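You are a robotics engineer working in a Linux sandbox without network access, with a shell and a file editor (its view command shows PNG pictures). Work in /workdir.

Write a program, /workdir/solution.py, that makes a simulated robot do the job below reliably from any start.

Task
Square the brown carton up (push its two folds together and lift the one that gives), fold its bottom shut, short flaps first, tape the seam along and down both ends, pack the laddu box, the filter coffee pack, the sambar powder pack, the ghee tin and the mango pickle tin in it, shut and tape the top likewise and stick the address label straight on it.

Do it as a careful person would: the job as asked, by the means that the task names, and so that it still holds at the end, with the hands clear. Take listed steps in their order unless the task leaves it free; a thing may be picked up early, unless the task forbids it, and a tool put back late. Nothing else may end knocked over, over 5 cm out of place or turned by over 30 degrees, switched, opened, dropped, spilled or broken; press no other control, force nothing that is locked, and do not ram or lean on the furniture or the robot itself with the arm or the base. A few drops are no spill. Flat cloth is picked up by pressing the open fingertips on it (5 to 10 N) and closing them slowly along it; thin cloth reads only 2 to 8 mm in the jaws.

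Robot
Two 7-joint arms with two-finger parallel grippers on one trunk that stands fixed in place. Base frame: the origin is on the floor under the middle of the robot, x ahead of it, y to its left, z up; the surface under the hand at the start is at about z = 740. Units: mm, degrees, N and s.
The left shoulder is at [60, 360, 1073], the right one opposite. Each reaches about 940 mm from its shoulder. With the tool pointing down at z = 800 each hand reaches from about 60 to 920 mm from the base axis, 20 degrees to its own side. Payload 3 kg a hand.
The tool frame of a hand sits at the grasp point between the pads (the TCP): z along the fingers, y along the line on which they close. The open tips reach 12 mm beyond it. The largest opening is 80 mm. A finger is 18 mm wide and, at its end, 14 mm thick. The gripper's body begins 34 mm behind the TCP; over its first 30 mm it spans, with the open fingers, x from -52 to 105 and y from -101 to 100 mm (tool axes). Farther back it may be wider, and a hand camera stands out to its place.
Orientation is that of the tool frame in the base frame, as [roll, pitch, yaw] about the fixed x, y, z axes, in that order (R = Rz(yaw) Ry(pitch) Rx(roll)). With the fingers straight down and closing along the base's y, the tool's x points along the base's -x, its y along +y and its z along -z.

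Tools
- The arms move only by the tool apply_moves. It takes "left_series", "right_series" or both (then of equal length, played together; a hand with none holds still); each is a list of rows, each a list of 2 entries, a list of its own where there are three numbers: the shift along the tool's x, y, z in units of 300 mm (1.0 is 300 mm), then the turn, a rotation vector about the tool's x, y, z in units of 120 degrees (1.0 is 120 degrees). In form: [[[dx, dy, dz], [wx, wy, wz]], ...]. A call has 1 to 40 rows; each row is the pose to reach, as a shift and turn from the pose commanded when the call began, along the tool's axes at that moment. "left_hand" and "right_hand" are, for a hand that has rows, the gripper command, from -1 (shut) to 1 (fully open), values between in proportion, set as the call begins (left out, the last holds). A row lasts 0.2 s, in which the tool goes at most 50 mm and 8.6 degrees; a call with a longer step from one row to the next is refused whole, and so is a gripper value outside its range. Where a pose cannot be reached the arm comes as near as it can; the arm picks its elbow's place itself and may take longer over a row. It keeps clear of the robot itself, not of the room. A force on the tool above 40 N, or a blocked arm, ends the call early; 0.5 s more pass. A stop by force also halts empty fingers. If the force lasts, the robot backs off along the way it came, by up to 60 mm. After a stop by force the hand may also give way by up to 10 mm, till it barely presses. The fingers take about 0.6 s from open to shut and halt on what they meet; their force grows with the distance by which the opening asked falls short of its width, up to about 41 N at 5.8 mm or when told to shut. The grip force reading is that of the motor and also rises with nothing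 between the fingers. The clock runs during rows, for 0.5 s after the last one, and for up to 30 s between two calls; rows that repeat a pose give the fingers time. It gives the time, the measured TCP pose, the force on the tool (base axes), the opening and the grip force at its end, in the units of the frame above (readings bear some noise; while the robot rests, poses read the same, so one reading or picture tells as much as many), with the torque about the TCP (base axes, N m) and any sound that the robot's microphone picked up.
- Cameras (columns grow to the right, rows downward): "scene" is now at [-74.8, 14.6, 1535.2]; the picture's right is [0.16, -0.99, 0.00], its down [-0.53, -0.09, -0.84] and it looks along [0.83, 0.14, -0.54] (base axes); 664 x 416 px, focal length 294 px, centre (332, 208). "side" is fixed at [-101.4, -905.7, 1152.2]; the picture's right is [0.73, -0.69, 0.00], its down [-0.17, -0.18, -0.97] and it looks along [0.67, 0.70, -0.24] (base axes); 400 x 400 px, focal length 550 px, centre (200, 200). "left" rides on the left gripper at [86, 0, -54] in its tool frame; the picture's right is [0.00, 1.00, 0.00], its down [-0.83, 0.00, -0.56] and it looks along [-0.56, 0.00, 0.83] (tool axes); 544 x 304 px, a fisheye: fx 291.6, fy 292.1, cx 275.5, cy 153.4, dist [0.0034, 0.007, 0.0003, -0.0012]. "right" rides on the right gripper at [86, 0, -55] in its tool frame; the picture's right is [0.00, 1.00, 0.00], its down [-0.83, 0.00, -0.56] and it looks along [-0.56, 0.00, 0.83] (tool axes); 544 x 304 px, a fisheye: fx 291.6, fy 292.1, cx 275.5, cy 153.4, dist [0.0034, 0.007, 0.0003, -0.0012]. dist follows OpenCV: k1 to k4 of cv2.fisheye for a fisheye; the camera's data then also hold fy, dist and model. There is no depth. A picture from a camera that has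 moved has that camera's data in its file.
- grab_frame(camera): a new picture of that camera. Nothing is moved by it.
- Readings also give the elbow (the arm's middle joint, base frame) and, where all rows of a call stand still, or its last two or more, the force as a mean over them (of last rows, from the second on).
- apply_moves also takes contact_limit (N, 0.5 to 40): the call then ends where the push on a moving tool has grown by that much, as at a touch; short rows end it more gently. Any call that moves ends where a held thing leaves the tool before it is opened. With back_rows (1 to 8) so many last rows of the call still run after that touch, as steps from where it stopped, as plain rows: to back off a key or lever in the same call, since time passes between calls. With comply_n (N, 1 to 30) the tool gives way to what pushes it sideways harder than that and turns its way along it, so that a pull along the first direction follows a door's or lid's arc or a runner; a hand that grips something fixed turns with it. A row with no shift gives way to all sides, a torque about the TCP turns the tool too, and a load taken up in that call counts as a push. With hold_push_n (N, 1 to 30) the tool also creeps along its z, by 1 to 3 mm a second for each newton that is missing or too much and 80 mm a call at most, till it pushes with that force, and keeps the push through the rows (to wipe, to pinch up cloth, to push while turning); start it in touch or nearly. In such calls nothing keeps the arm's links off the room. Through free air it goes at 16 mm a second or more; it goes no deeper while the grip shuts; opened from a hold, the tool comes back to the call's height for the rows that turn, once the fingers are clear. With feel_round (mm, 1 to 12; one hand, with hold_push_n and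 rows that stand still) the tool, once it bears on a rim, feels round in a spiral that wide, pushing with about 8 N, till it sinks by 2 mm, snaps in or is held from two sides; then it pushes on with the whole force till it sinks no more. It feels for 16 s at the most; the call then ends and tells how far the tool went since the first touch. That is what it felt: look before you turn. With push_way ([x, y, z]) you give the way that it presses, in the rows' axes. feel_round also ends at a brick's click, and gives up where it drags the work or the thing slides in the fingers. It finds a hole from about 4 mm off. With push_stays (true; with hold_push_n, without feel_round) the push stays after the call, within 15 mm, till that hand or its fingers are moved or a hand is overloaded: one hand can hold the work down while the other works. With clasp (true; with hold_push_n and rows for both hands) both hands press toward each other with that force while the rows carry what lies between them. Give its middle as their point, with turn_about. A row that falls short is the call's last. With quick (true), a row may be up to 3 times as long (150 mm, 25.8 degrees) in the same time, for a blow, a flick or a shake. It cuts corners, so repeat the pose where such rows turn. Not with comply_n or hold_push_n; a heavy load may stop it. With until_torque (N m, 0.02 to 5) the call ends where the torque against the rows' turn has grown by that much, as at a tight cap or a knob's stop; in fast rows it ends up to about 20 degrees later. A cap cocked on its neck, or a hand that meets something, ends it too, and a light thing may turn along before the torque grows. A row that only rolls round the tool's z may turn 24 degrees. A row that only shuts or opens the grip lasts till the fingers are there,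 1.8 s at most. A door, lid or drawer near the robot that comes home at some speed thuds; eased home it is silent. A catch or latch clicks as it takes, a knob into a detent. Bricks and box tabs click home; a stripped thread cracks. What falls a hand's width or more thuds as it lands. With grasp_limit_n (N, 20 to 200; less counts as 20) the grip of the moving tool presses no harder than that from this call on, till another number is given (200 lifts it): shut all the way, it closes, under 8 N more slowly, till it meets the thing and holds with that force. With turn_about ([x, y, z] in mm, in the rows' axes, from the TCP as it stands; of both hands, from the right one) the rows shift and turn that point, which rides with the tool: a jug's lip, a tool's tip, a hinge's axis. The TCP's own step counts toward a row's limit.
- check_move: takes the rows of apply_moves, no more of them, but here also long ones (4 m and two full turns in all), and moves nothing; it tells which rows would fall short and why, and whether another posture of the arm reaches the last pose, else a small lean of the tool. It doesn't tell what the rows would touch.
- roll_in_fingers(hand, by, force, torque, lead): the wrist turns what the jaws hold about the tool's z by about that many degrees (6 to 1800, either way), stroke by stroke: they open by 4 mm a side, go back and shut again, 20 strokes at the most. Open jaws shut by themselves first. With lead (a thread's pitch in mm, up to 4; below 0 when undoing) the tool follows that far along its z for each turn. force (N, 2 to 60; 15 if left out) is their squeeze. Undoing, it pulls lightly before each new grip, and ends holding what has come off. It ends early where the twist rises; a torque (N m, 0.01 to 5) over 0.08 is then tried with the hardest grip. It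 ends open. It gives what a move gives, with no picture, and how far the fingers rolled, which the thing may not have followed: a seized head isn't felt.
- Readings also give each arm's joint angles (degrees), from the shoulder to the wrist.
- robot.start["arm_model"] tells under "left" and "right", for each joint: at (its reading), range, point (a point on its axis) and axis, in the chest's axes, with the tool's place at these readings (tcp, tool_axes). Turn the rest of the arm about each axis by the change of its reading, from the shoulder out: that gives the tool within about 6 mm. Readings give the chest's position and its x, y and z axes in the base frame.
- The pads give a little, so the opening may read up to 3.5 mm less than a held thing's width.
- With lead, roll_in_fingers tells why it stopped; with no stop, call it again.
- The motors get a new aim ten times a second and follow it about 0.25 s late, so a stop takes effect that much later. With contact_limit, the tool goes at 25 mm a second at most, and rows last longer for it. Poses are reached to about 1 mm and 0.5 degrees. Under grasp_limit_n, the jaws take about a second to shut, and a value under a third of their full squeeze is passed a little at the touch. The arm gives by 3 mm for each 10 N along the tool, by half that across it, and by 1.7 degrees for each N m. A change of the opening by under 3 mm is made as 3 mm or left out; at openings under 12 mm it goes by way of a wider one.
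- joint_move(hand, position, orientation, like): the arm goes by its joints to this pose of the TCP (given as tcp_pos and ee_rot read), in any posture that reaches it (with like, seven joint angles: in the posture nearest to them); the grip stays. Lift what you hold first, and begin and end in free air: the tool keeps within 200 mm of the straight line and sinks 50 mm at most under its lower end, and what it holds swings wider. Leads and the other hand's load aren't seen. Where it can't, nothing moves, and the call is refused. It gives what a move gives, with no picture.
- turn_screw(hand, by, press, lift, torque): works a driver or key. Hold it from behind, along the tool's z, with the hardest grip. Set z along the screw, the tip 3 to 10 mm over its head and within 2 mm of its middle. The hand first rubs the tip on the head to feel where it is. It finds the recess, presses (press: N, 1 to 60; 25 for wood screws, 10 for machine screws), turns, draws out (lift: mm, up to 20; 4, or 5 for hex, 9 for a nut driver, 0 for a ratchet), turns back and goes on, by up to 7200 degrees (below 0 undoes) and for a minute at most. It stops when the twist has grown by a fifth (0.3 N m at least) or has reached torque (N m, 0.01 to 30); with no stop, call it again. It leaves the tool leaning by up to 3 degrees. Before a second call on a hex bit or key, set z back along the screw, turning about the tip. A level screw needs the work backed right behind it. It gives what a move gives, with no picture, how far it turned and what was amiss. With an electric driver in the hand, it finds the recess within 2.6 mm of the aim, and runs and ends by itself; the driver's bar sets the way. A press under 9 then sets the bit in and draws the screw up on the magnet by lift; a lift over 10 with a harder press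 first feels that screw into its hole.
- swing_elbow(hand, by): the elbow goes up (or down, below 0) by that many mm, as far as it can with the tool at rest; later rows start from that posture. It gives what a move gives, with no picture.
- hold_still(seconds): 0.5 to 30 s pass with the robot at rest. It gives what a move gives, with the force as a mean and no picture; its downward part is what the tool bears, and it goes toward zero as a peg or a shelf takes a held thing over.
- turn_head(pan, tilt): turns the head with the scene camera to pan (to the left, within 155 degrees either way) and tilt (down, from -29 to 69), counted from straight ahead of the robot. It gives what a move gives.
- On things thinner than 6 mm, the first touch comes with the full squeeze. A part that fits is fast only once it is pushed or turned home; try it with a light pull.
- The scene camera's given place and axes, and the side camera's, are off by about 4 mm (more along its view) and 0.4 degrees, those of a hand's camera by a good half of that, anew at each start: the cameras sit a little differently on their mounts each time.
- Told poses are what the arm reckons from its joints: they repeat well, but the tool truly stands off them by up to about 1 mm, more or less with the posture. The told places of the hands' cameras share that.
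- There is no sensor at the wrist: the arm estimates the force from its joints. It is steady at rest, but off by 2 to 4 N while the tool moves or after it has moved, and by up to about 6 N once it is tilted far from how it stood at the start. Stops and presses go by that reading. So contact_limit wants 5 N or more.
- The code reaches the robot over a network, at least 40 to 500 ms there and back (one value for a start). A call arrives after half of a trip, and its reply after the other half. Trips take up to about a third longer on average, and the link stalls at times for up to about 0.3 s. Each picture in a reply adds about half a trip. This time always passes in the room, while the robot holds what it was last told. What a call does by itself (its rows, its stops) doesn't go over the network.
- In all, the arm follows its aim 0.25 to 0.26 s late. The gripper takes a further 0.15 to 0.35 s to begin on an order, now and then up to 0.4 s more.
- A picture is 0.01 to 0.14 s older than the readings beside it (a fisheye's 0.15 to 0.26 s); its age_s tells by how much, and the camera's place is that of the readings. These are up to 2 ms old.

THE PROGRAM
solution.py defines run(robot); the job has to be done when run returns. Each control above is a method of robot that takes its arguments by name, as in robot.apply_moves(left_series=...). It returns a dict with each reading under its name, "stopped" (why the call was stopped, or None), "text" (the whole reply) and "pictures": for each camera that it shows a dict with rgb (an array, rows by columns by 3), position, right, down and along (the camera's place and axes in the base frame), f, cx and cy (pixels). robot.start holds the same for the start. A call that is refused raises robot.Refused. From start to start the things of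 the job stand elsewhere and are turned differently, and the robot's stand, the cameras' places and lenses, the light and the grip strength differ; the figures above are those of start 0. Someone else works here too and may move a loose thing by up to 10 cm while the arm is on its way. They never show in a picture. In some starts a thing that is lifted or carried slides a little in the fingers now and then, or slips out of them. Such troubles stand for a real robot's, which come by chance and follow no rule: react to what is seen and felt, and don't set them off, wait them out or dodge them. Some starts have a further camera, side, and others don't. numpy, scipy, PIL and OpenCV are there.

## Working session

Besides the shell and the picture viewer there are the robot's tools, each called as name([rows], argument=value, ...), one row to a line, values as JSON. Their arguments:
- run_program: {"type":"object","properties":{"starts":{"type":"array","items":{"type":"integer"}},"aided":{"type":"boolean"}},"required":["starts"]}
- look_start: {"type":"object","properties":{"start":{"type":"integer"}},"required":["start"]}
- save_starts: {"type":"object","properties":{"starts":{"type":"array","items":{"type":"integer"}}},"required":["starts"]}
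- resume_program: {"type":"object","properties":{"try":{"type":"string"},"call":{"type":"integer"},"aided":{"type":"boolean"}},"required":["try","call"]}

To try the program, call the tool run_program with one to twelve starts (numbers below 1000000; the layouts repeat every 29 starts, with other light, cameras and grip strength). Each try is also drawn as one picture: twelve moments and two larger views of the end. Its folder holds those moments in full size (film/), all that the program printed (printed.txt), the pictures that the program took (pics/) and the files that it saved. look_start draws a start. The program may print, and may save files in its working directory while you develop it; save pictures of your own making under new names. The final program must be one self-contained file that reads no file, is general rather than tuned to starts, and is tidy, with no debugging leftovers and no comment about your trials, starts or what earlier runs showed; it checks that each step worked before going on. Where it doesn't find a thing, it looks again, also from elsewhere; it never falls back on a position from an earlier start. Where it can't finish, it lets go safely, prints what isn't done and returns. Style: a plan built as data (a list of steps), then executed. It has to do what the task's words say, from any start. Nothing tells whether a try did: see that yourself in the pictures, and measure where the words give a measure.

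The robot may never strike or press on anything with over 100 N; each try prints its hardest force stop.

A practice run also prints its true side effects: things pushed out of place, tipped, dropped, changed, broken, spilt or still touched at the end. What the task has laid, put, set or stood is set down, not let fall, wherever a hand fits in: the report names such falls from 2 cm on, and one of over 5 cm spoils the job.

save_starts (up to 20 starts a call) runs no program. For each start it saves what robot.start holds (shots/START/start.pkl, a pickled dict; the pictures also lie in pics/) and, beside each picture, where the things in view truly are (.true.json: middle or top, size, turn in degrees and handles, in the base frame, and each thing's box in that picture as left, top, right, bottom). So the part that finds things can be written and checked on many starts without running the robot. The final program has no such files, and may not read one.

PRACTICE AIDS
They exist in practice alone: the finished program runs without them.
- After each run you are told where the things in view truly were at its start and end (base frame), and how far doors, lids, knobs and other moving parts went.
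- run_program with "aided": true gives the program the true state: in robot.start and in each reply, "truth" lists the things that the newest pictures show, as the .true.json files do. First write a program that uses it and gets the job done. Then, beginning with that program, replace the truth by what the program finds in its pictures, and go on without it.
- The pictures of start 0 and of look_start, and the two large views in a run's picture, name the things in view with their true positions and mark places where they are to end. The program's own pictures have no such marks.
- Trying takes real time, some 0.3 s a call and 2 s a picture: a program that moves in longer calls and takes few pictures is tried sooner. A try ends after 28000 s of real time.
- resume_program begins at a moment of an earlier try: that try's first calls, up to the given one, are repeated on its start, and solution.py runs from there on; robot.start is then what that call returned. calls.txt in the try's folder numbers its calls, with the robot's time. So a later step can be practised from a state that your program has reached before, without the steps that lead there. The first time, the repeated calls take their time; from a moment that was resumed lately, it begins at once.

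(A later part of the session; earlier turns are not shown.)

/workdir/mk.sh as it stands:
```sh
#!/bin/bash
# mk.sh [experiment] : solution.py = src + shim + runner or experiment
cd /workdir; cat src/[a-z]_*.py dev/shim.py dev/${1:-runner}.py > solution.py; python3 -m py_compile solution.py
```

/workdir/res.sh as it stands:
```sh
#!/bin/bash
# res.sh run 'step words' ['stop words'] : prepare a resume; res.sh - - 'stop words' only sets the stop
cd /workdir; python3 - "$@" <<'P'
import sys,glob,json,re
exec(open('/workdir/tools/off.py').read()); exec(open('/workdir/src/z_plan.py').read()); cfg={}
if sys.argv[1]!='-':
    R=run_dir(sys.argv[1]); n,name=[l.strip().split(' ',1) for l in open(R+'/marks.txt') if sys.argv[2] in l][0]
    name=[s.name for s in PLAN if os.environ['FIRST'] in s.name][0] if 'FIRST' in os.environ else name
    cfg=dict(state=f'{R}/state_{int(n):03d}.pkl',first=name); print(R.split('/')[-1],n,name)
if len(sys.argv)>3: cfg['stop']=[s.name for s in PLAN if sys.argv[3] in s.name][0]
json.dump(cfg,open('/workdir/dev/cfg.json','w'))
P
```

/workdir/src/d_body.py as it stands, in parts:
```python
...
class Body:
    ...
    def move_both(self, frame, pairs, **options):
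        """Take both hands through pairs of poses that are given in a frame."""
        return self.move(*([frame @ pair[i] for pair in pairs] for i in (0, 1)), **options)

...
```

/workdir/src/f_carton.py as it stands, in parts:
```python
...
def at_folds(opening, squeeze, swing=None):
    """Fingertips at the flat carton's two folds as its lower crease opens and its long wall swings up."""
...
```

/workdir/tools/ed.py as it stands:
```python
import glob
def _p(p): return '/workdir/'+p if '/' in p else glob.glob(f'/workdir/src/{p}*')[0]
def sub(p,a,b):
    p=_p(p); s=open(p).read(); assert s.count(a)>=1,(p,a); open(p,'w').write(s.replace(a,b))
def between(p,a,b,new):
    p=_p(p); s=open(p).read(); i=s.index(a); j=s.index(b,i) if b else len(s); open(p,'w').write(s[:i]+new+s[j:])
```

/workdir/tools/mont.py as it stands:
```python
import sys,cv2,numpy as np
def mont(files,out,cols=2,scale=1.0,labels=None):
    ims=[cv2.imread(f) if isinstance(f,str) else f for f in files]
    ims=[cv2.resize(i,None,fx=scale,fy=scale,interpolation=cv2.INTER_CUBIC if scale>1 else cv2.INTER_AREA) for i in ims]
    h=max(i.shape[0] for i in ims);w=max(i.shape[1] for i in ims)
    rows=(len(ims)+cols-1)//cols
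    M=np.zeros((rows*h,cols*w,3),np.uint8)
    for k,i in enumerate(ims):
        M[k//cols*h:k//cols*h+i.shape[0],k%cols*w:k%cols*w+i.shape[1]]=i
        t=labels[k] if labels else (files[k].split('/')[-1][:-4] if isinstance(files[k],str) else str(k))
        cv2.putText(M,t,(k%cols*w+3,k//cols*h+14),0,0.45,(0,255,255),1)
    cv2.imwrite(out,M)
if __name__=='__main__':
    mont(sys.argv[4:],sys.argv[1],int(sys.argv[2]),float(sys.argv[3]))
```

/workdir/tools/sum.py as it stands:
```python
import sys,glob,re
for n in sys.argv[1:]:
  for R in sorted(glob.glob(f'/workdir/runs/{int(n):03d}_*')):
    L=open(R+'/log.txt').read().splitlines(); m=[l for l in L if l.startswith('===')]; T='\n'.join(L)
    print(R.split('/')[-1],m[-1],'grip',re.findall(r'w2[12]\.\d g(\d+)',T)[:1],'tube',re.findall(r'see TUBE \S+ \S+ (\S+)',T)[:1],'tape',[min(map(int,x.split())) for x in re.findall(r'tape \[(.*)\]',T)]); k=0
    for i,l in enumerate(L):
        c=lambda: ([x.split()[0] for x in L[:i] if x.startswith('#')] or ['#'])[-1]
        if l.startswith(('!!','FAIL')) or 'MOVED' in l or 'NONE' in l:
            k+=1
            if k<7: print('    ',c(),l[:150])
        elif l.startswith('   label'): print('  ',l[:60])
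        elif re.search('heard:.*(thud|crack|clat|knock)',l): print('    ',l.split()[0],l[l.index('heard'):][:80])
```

run_program(starts=[9,12], aided=true)

```text
start 9: the program ran to its end; ended at 116 s after 65 calls; force stops 1, the hardest at 40 N; side effects: none; picture: runs/073_start9/film.png
truly, at the start (base frame, mm): brown carton middle [744.0, -97.0, 742.0], turned -120.0 degrees; laddu box middle [657.0, 213.0, 757.0], turned -1.0 degrees; brown carton inside top [706.0, -75.0, 818.0], turned -120.0 degrees; filter coffee pack middle [613.0, 106.0, 758.0], turned -2.0 degrees; sambar powder pack middle [813.0, 245.0, 755.0], turned -13.0 degrees; ghee tin middle [715.0, 109.0, 760.0], turned -109.0 degrees; mango pickle tin middle [843.0, 130.0, 760.0], turned -78.0 degrees; address label middle [903.0, -305.0, 815.0], turned -82.0 degrees; brown carton right bottom flap middle [578.0, -215.0, 744.0], turned to -0.0 degrees (shut 90.0, open 0.0); brown carton back bottom flap middle [593.0, -183.0, 751.0], turned to 0.0 degrees (shut 90.0, open 0.0); brown carton back wall middle [670.0, -227.0, 751.0], turned to 178.0 degrees (shut 90.0, open 0.0); brown carton back top flap middle [747.0, -271.0, 751.0], turned to 0.0 degrees (shut 90.0, open 0.0); brown carton front bottom flap middle [667.0, -53.0, 742.0], turned to 0.0 degrees (shut 90.0, open 0.0); brown carton left bottom flap middle [688.0, -24.0, 748.0], turned to 0.0 degrees (shut 90.0, open 0.0); brown carton left wall middle [762.0, -67.0, 748.0], turned to 2.0 degrees (shut 90.0, open 0.0); brown carton front top flap middle [821.0, -141.0, 742.0], turned to 0.0 degrees (shut 90.0, open 0.0)
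truly, at the end (base frame, mm): brown carton middle [653.0, -167.0, 848.0], turned -101.0 degrees; laddu box middle [657.0, 213.0, 757.0], turned -1.0 degrees; brown carton inside top [595.0, -230.0, 871.0], turned -101.0 degrees; filter coffee pack middle [613.0, 106.0, 758.0], turned -2.0 degrees; sambar powder pack middle [813.0, 245.0, 755.0], turned -13.0 degrees; ghee tin middle [715.0, 109.0, 760.0], turned -109.0 degrees; mango pickle tin middle [843.0, 130.0, 760.0], turned -78.0 degrees; address label middle [903.0, -305.0, 815.0], turned -82.0 degrees; brown carton left wall middle [645.0, -209.0, 955.0], turned to 71.9 degrees (shut 90.0, open 0.0); brown carton left bottom flap middle [561.0, -193.0, 954.0], turned to 0.4 degrees (shut 90.0, open 0.0); brown carton left top flap middle [728.0, -225.0, 955.0], turned to 0.0 degrees (shut 90.0, open 0.0); brown carton back wall middle [624.0, -318.0, 849.0], turned to 108.1 degrees (shut 90.0, open 0.0); brown carton back bottom flap middle [537.0, -301.0, 849.0], turned to 0.5 degrees (shut 90.0, open 0.0); brown carton back top flap middle [711.0, -334.0, 849.0], turned to 0.0 degrees (shut 90.0, open 0.0); brown carton front bottom flap middle [566.0, -150.0, 848.0], turned to 0.0 degrees (shut 90.0, open 0.0); brown carton front top flap middle [740.0, -184.0, 848.0], turned to 0.0 degrees (shut 90.0, open 0.0)
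truly, parts that move: brown carton right bottom flap turns from 90 (shut) to 0 (open) degrees: -0 at the start, -0.1 to -0 on the way, -0.1 at the end; brown carton back bottom flap turns from 90 (shut) to 0 (open) degrees: 0 at the start, 0 to 0.5 on the way, 0.5 at the end; brown carton back wall turns from 90 (shut) to 0 (open) degrees: 178 at the start, 45 to 178 on the way, 108.1 at the end; brown carton back top flap turns from 90 (shut) to 0 (open) degrees: 0 at the start, 0 to 0 on the way, 0 at the end; brown carton front bottom flap turns from 90 (shut) to 0 (open) degrees: 0 at the start, 0 to 0 on the way, 0 at the end; brown carton left bottom flap turns from 90 (shut) to 0 (open) degrees: 0 at the start, 0 to 0.4 on the way, 0.4 at the end; brown carton left wall turns from 90 (shut) to 0 (open) degrees: 2 at the start, 2 to 135 on the way, 71.9 at the end; brown carton front top flap turns from 90 (shut) to 0 (open) degrees: 0 at the start, 0 to 0 on the way, 0 at the end
Trouble in 'square the carton up': the arm stopped: stopped in row 16 (left hand): the force on the tool passed its limit at 40 N (the readings are from after the stop); the commanded pose is now the measured one
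Trouble in 'square the carton up': the carton is not to be seen at its place
Trouble in 'square the carton up': the carton is not to be seen at its place

start 12: the program ran to its end; ended at 341 s after 128 calls; force stops 0; side effects: none; picture: runs/073_start12/film.png
truly, at the start (base frame, mm): brown carton middle [729.0, -115.0, 742.0], turned -104.0 degrees; laddu box middle [624.0, 279.0, 757.0], turned -32.0 degrees; brown carton inside top [686.0, -104.0, 818.0], turned -104.0 degrees; filter coffee pack middle [612.0, 155.0, 758.0], turned -26.0 degrees; sambar powder pack middle [771.0, 253.0, 755.0], turned -9.0 degrees; ghee tin middle [762.0, 81.0, 760.0], turned -83.0 degrees; mango pickle tin middle [854.0, 137.0, 760.0], turned -76.0 degrees; address label middle [891.0, -285.0, 815.0], turned -95.0 degrees; brown carton back bottom flap middle [606.0, -239.0, 751.0], turned to 0.0 degrees (shut 90.0, open 0.0); brown carton right bottom flap middle [601.0, -274.0, 744.0], turned to -0.0 degrees (shut 90.0, open 0.0); brown carton front bottom flap middle [643.0, -93.0, 742.0], turned to 0.0 degrees (shut 90.0, open 0.0); brown carton back wall middle [692.0, -260.0, 751.0], turned to 178.0 degrees (shut 90.0, open 0.0); brown carton left bottom flap middle [655.0, -60.0, 748.0], turned to 0.0 degrees (shut 90.0, open 0.0); brown carton right wall middle [684.0, -295.0, 744.0], turned to 2.0 degrees (shut 90.0, open 0.0); brown carton left wall middle [737.0, -81.0, 748.0], turned to 2.0 degrees (shut 90.0, open 0.0); brown carton back top flap middle [779.0, -282.0, 751.0], turned to 0.0 degrees (shut 90.0, open 0.0)
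truly, at the end (base frame, mm): brown carton middle [739.0, -208.0, 792.0], turned -105.0 degrees; laddu box middle [624.0, 279.0, 757.0], turned -32.0 degrees; brown carton inside top [665.0, -187.0, 748.0], turned -105.0 degrees; filter coffee pack middle [612.0, 155.0, 758.0], turned -26.0 degrees; sambar powder pack middle [771.0, 253.0, 755.0], turned -9.0 degrees; ghee tin middle [762.0, 81.0, 760.0], turned -83.0 degrees; mango pickle tin middle [854.0, 137.0, 760.0], turned -76.0 degrees; address label middle [891.0, -285.0, 815.0], turned -95.0 degrees; brown carton right top flap middle [635.0, -299.0, 877.0], turned to -1.3 degrees (shut 90.0, open 0.0); brown carton back top flap middle [590.0, -173.0, 881.0], turned to 1.3 degrees (shut 90.0, open 0.0); brown carton front top flap middle [739.0, -208.0, 881.0], turned to 0.9 degrees (shut 90.0, open 0.0); brown carton left top flap middle [694.0, -82.0, 877.0], turned to -0.0 degrees (shut 90.0, open 0.0); brown carton right wall middle [635.0, -298.0, 792.0], turned to 87.6 degrees (shut 90.0, open 0.0); brown carton back wall middle [590.0, -173.0, 792.0], turned to 92.4 degrees (shut 90.0, open 0.0); brown carton right bottom flap middle [644.0, -261.0, 746.0], turned to 90.0 degrees (shut 90.0, open 0.0); brown carton left wall middle [694.0, -82.0, 792.0], turned to 87.6 degrees (shut 90.0, open 0.0)
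truly, parts that move: brown carton back bottom flap turns from 90 (shut) to 0 (open) degrees: 0 at the start, -0.8 to 90.3 on the way, 90.3 at the end; brown carton right bottom flap turns from 90 (shut) to 0 (open) degrees: -0 at the start, -0.1 to 117.8 on the way, 90 at the end; brown carton front bottom flap turns from 90 (shut) to 0 (open) degrees: 0 at the start, -0.1 to 90.3 on the way, 90.3 at the end; brown carton back wall turns from 90 (shut) to 0 (open) degrees: 178 at the start, 64.4 to 178 on the way, 92.4 at the end; brown carton left bottom flap turns from 90 (shut) to 0 (open) degrees: 0 at the start, 0 to 112 on the way, 90 at the end; brown carton right wall turns from 90 (shut) to 0 (open) degrees: 2 at the start, 2 to 115.6 on the way, 87.6 at the end; brown carton left wall turns from 90 (shut) to 0 (open) degrees: 2 at the start, 2 to 115.6 on the way, 87.6 at the end; brown carton back top flap turns from 90 (shut) to 0 (open) degrees: 0 at the start, 0 to 2 on the way, 1.3 at the end
```

```bash
cd /workdir && python3 tools/sum.py 73 | cut -c1-200; sed -n '/=== stand/,/=== fold the bottom/p' runs/073_start9/log.txt | cut -c1-150 | tail -16; for s in 9 12; do grep -h "heard" runs/073_start$s/log.txt | cut -c1-170; done
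```

```text
073_start12 === spread the top flaps @126 t=340 real=405 grip ['34'] tube ['[-26]'] tape [32, 77, 104]
073_start9 === square the carton up @5 t=4 real=10 grip [] tube [] tape []
     #20 !! Trouble in 'square the carton up': the arm stopped: stopped in row 16 (left hand): the force on the tool passed its limit at 40 N (the readings are
     #30    see FLAT NONE [('[702,-268]', 0.23, np.float64(0.96)), ('[694,-333]', 0.24, np.float64(0.97))]
     #30 !! Trouble in 'square the carton up': the carton is not to be seen at its place
     #53    see FLAT NONE [('[725,-254]', 0.42, np.float64(1.0)), ('[676,-183]', 0.25, np.float64(1.0))]
     #53 !! Trouble in 'square the carton up': the carton is not to be seen at its place
     #63 FAIL square the carton up
#84 (lF[-1,2,18]) R[658,-311,1050] e[0,-3,0]/2 F[-3,-6,-2] | C[583,-167,866]-3 lw=88 red[656,-331,1023]-99t89  heard: rip
#85 (lF[-1,2,18]) R[658,-311,1071] e[1,-3,0]/2 F[-2,-5,-7] | C[584,-167,866]-3 lw=88 red[656,-331,1043]-99t89  heard: rip
#86 (lF[0,1,18]) R[662,-254,1104] e[1,-1,4]/0 F[-2,-4,6] | C[583,-167,866]-3 lw=88 red[661,-272,1076]-96t90  heard: rrrip
#89 R[679,-26,1075] F[-1,-2,4] | C[587,-168,866]-3 lw=88 red[676,-58,1066]-95t90  heard: rrrrrrip
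#90 R[684,30,1073] F[-1,-4,0] | C[587,-168,866]-3 lw=88 red[680,-2,1064]-95t90  heard: rrip
#94 (lF[-1,2,13]) R[688,103,989] F[0,6,-3] | C[587,-168,866]-3 lw=88 red[685,71,996]-95t90  heard: rip
#95 (lF[0,1,13]) R[688,103,970] | C[587,-168,866]-3 lw=88 red[684,70,977]-95t90  heard: rip
#96 (lF[0,1,13]) R[690,120,952] F[-2,-3,-5] | C[587,-168,866]-3 lw=88 red[687,87,959]-95t90  heard: rip
#98 R[684,37,1051] F[-2,0,-4] | C[586,-168,866]-3 lw=88 red[682,18,1022]-101t89  heard: snap
```

```bash
cd /workdir && sed -n '/=== square/,/^!!/p' runs/073_start9/log.txt | cut -c1-190; sed -n '/=== square/,/=== fold the bottom/p' runs/073_start12/log.txt | cut -c1-170 | sed -n 8,36p; python3 tools/mont.py /tmp/a.png 2 1.3 runs/073_start9/p02[12]_s*.png
```

```text
=== square the carton up @5 t=4 real=10
#6 L[635,-10,1016] R[636,-324,1016] | C[744,-97,742]-30  
   see FLAT [708,-166] -29.4  m0.96 s0.99 err[ 3.3 -2.9] 0.6 
#9 L[721,-35,773] w49.9 R[603,-244,773] w49.9 | C[744,-97,742]-30  
#10 L[721,-36,763] e[0,0,4]/0 F[-1,1,6] R[603,-244,765] e[0,0,6]/0 F[-4,-2,14] | C[745,-97,743]-30  
#11 L[642,-33,763] e[2,0,4]/1 F[2,-1,7] R[602,-267,765] e[3,2,6]/0 F[4,4,12] | C[687,-81,743]-11  
#12 L[640,-32,909] R[599,-269,909] | C[686,-82,742]-11  
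#13 L[597,-2,1016] R[597,-317,1016] | C[686,-82,742]-11  
   see FLAT [673,-160] -10.5  m0.96 s1.00 err[ 1.7 -4.1] 0.5 
#16 L[710,43,779] w49.9 R[635,-363,778] w49.9 | C[686,-82,742]-11  
#17 L[710,30,754] e[5,13,0]/1 F[2,25,1] q[19,58,11,77,-14,47,-66] R[638,-349,754] e[-2,-12,0]/1 F[-4,-26,4] q[-4,37,5,118,-8,25,-72] | C[687,-86,742]-11  
#18 L[706,21,809] e[1,3,-1]/0 F[1,6,-1] R[637,-353,772] e[0,-4,-1]/0 F[-1,-7,0] | C[685,-93,771]-11t14 lw=21 
#19 L[661,-110,875] R[608,-392,877] | C[641,-212,804]-11t34 lw=93 
#20 L[658,-137,908] e[-7,-53,97]/1 F[-2,3,-1] q[-1,58,47,84,16,36,-89] R[624,-318,902] e[-2,-22,-1]/16 q[-17,17,19,126,18,36,-93] | C[642,-223,824]-11t49 lw=135 stopped in row 16 (left hand)
!! Trouble in 'square the carton up': the arm stopped: stopped in row 16 (left hand): the force on the tool passed its limit at 40 N (the readings are from after the stop); the commanded pos
#13 L[598,-3,1016] R[597,-317,1016] | C[729,-115,742]-14  
   see FLAT [674,-160] -10.0  m0.95 s1.00  
#16 L[710,43,779] w50.0 R[638,-363,778] w50.0 | C[729,-115,742]-14  
#17 L[710,32,754] e[4,14,0]/1 F[1,26,2] q[17,58,12,77,-16,47,-65] R[642,-350,753] e[-1,-13,-1]/1 F[-6,-27,1] q[-1,38,2,118,-3,25,-76] | C[729,-115,742]-14  
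#18 L[706,21,810] e[1,3,0]/0 F[0,8,0] R[640,-353,772] e[-1,-4,-1]/0 F[-1,-6,-3] | C[729,-115,742]-14 lw=24 
#19 L[662,-110,875] R[612,-393,877] | C[729,-115,742]-14 lw=93 
#20 L[666,-84,811] R[629,-297,905] | C[729,-115,742]-14 lw=116 
#21 L[672,-54,811] | C[729,-115,742]-14 lw=103 
#22 L[677,-25,841] R[622,-337,924] | C[729,-115,742]-14 lw=80 
#23 L[677,-25,941] R[622,-336,1063] | C[729,-115,742]-14 lw=80 
#24 L[593,-49,1120] R[593,-333,1120] | C[729,-115,742]-14 lw=80 
   see TUBE [644,-215] -9.8 [-26] m0.95 s1.00 err[ 2.8 -2.4] 0.2 
=== stand the carton bottom up @26 t=63 real=83
#27 L[590,-74,1120] R[590,-355,1119] | C[642,-212,742]-10 lw=80 
   see TUBE [644,-215] -9.6 [-27] m0.95 s1.00 err[ 2.6 -2.1] 0.4 
#30 L[643,-93,864] w25.9 R[597,-370,864] w41.9 | C[642,-212,742]-10 lw=80 
#31 L[645,-105,865] e[6,12,0]/1 F[0,19,6] q[-11,71,50,86,59,49,-46] R[601,-355,866] e[0,-9,2]/1 F[-5,-18,7] | C[643,-223,742]-10 lw=85 
#32 L[715,-59,928] e[4,10,-2]/0 F[-2,15,1] R[695,-311,930] e[0,-10,0]/1 F[-7,-19,0] | C[719,-183,804]-5t2  
#33 L[716,-58,928] e[4,11,-2]/1 F[0,15,-1] R[696,-310,930] e[0,-9,0]/1 F[-2,-16,3] | C[582,-176,914]-5t91  
#34 L[716,-59,894] e[4,10,-2]/1 F[0,16,-1] R[696,-311,897] e[1,-10,0]/1 F[-2,-17,2] | C[582,-176,880]-5t91  
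#35 L[716,-59,886] e[4,11,0]/1 F[-3,15,3] R[696,-311,886] e[1,-10,0]/1 F[-3,-17,5] | C[582,-176,870]-4t91  
#36 L[713,-44,886] R[694,-326,886] | C[581,-175,866]-4  
#37 L[719,33,1100] R[688,-403,1100] | C[581,-175,866]-4  
#38 Jl [18,4,5,101,0,74,23] 
#39 Jr [8,-4,-5,111,0,73,2] 
#40 L[620,-54,1181] R[620,-311,1181] | C[581,-175,866]-4  
   see UPTURNED_OPEN [661,-182] -3.9  m0.70 s1.00 err[ 3.5 -1.6] 0.1 
=== fold the bottom shut @42 t=98 real=125
```

View /tmp/a.png

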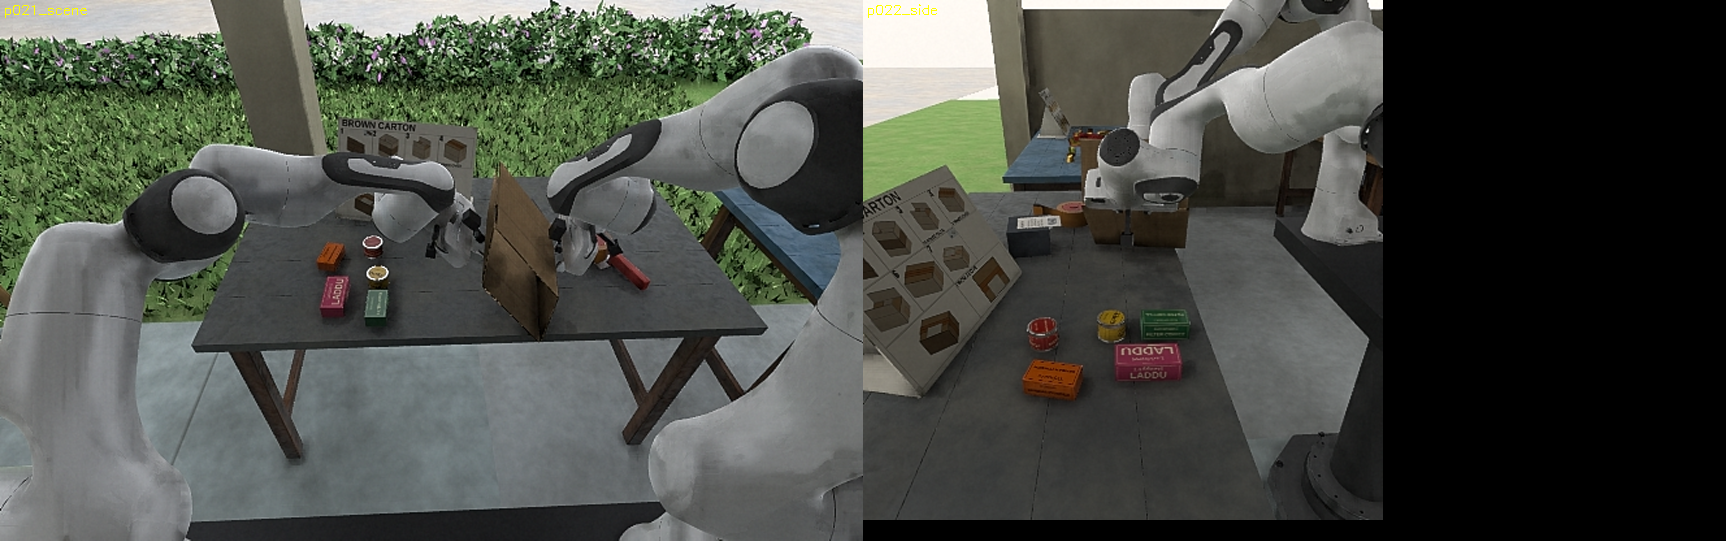

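```bash
cd /workdir && cat > /tmp/e.py <<'E'
exec(open('/workdir/tools/ed.py').read())
between('f_carton','    bending = ((100','    left, right = at_folds(112','''
    def bend(*steps, **options):
        body.move_both(frame, [at_folds(opening, -2, swing) for opening, swing in steps], deg=4, **options)

    bend((100, 39), (110, 43), (120, 45), mm=8)
    bend((128, 46), (136, 47), (136, 46), mm=4, contact_limit=15)
    bend((133, 40), (127, 30), (118, 22), (112, 17), mm=8)
''')
E
python3 /tmp/e.py; ./res.sh -; ./mk.sh
```

```text
(no output)
```

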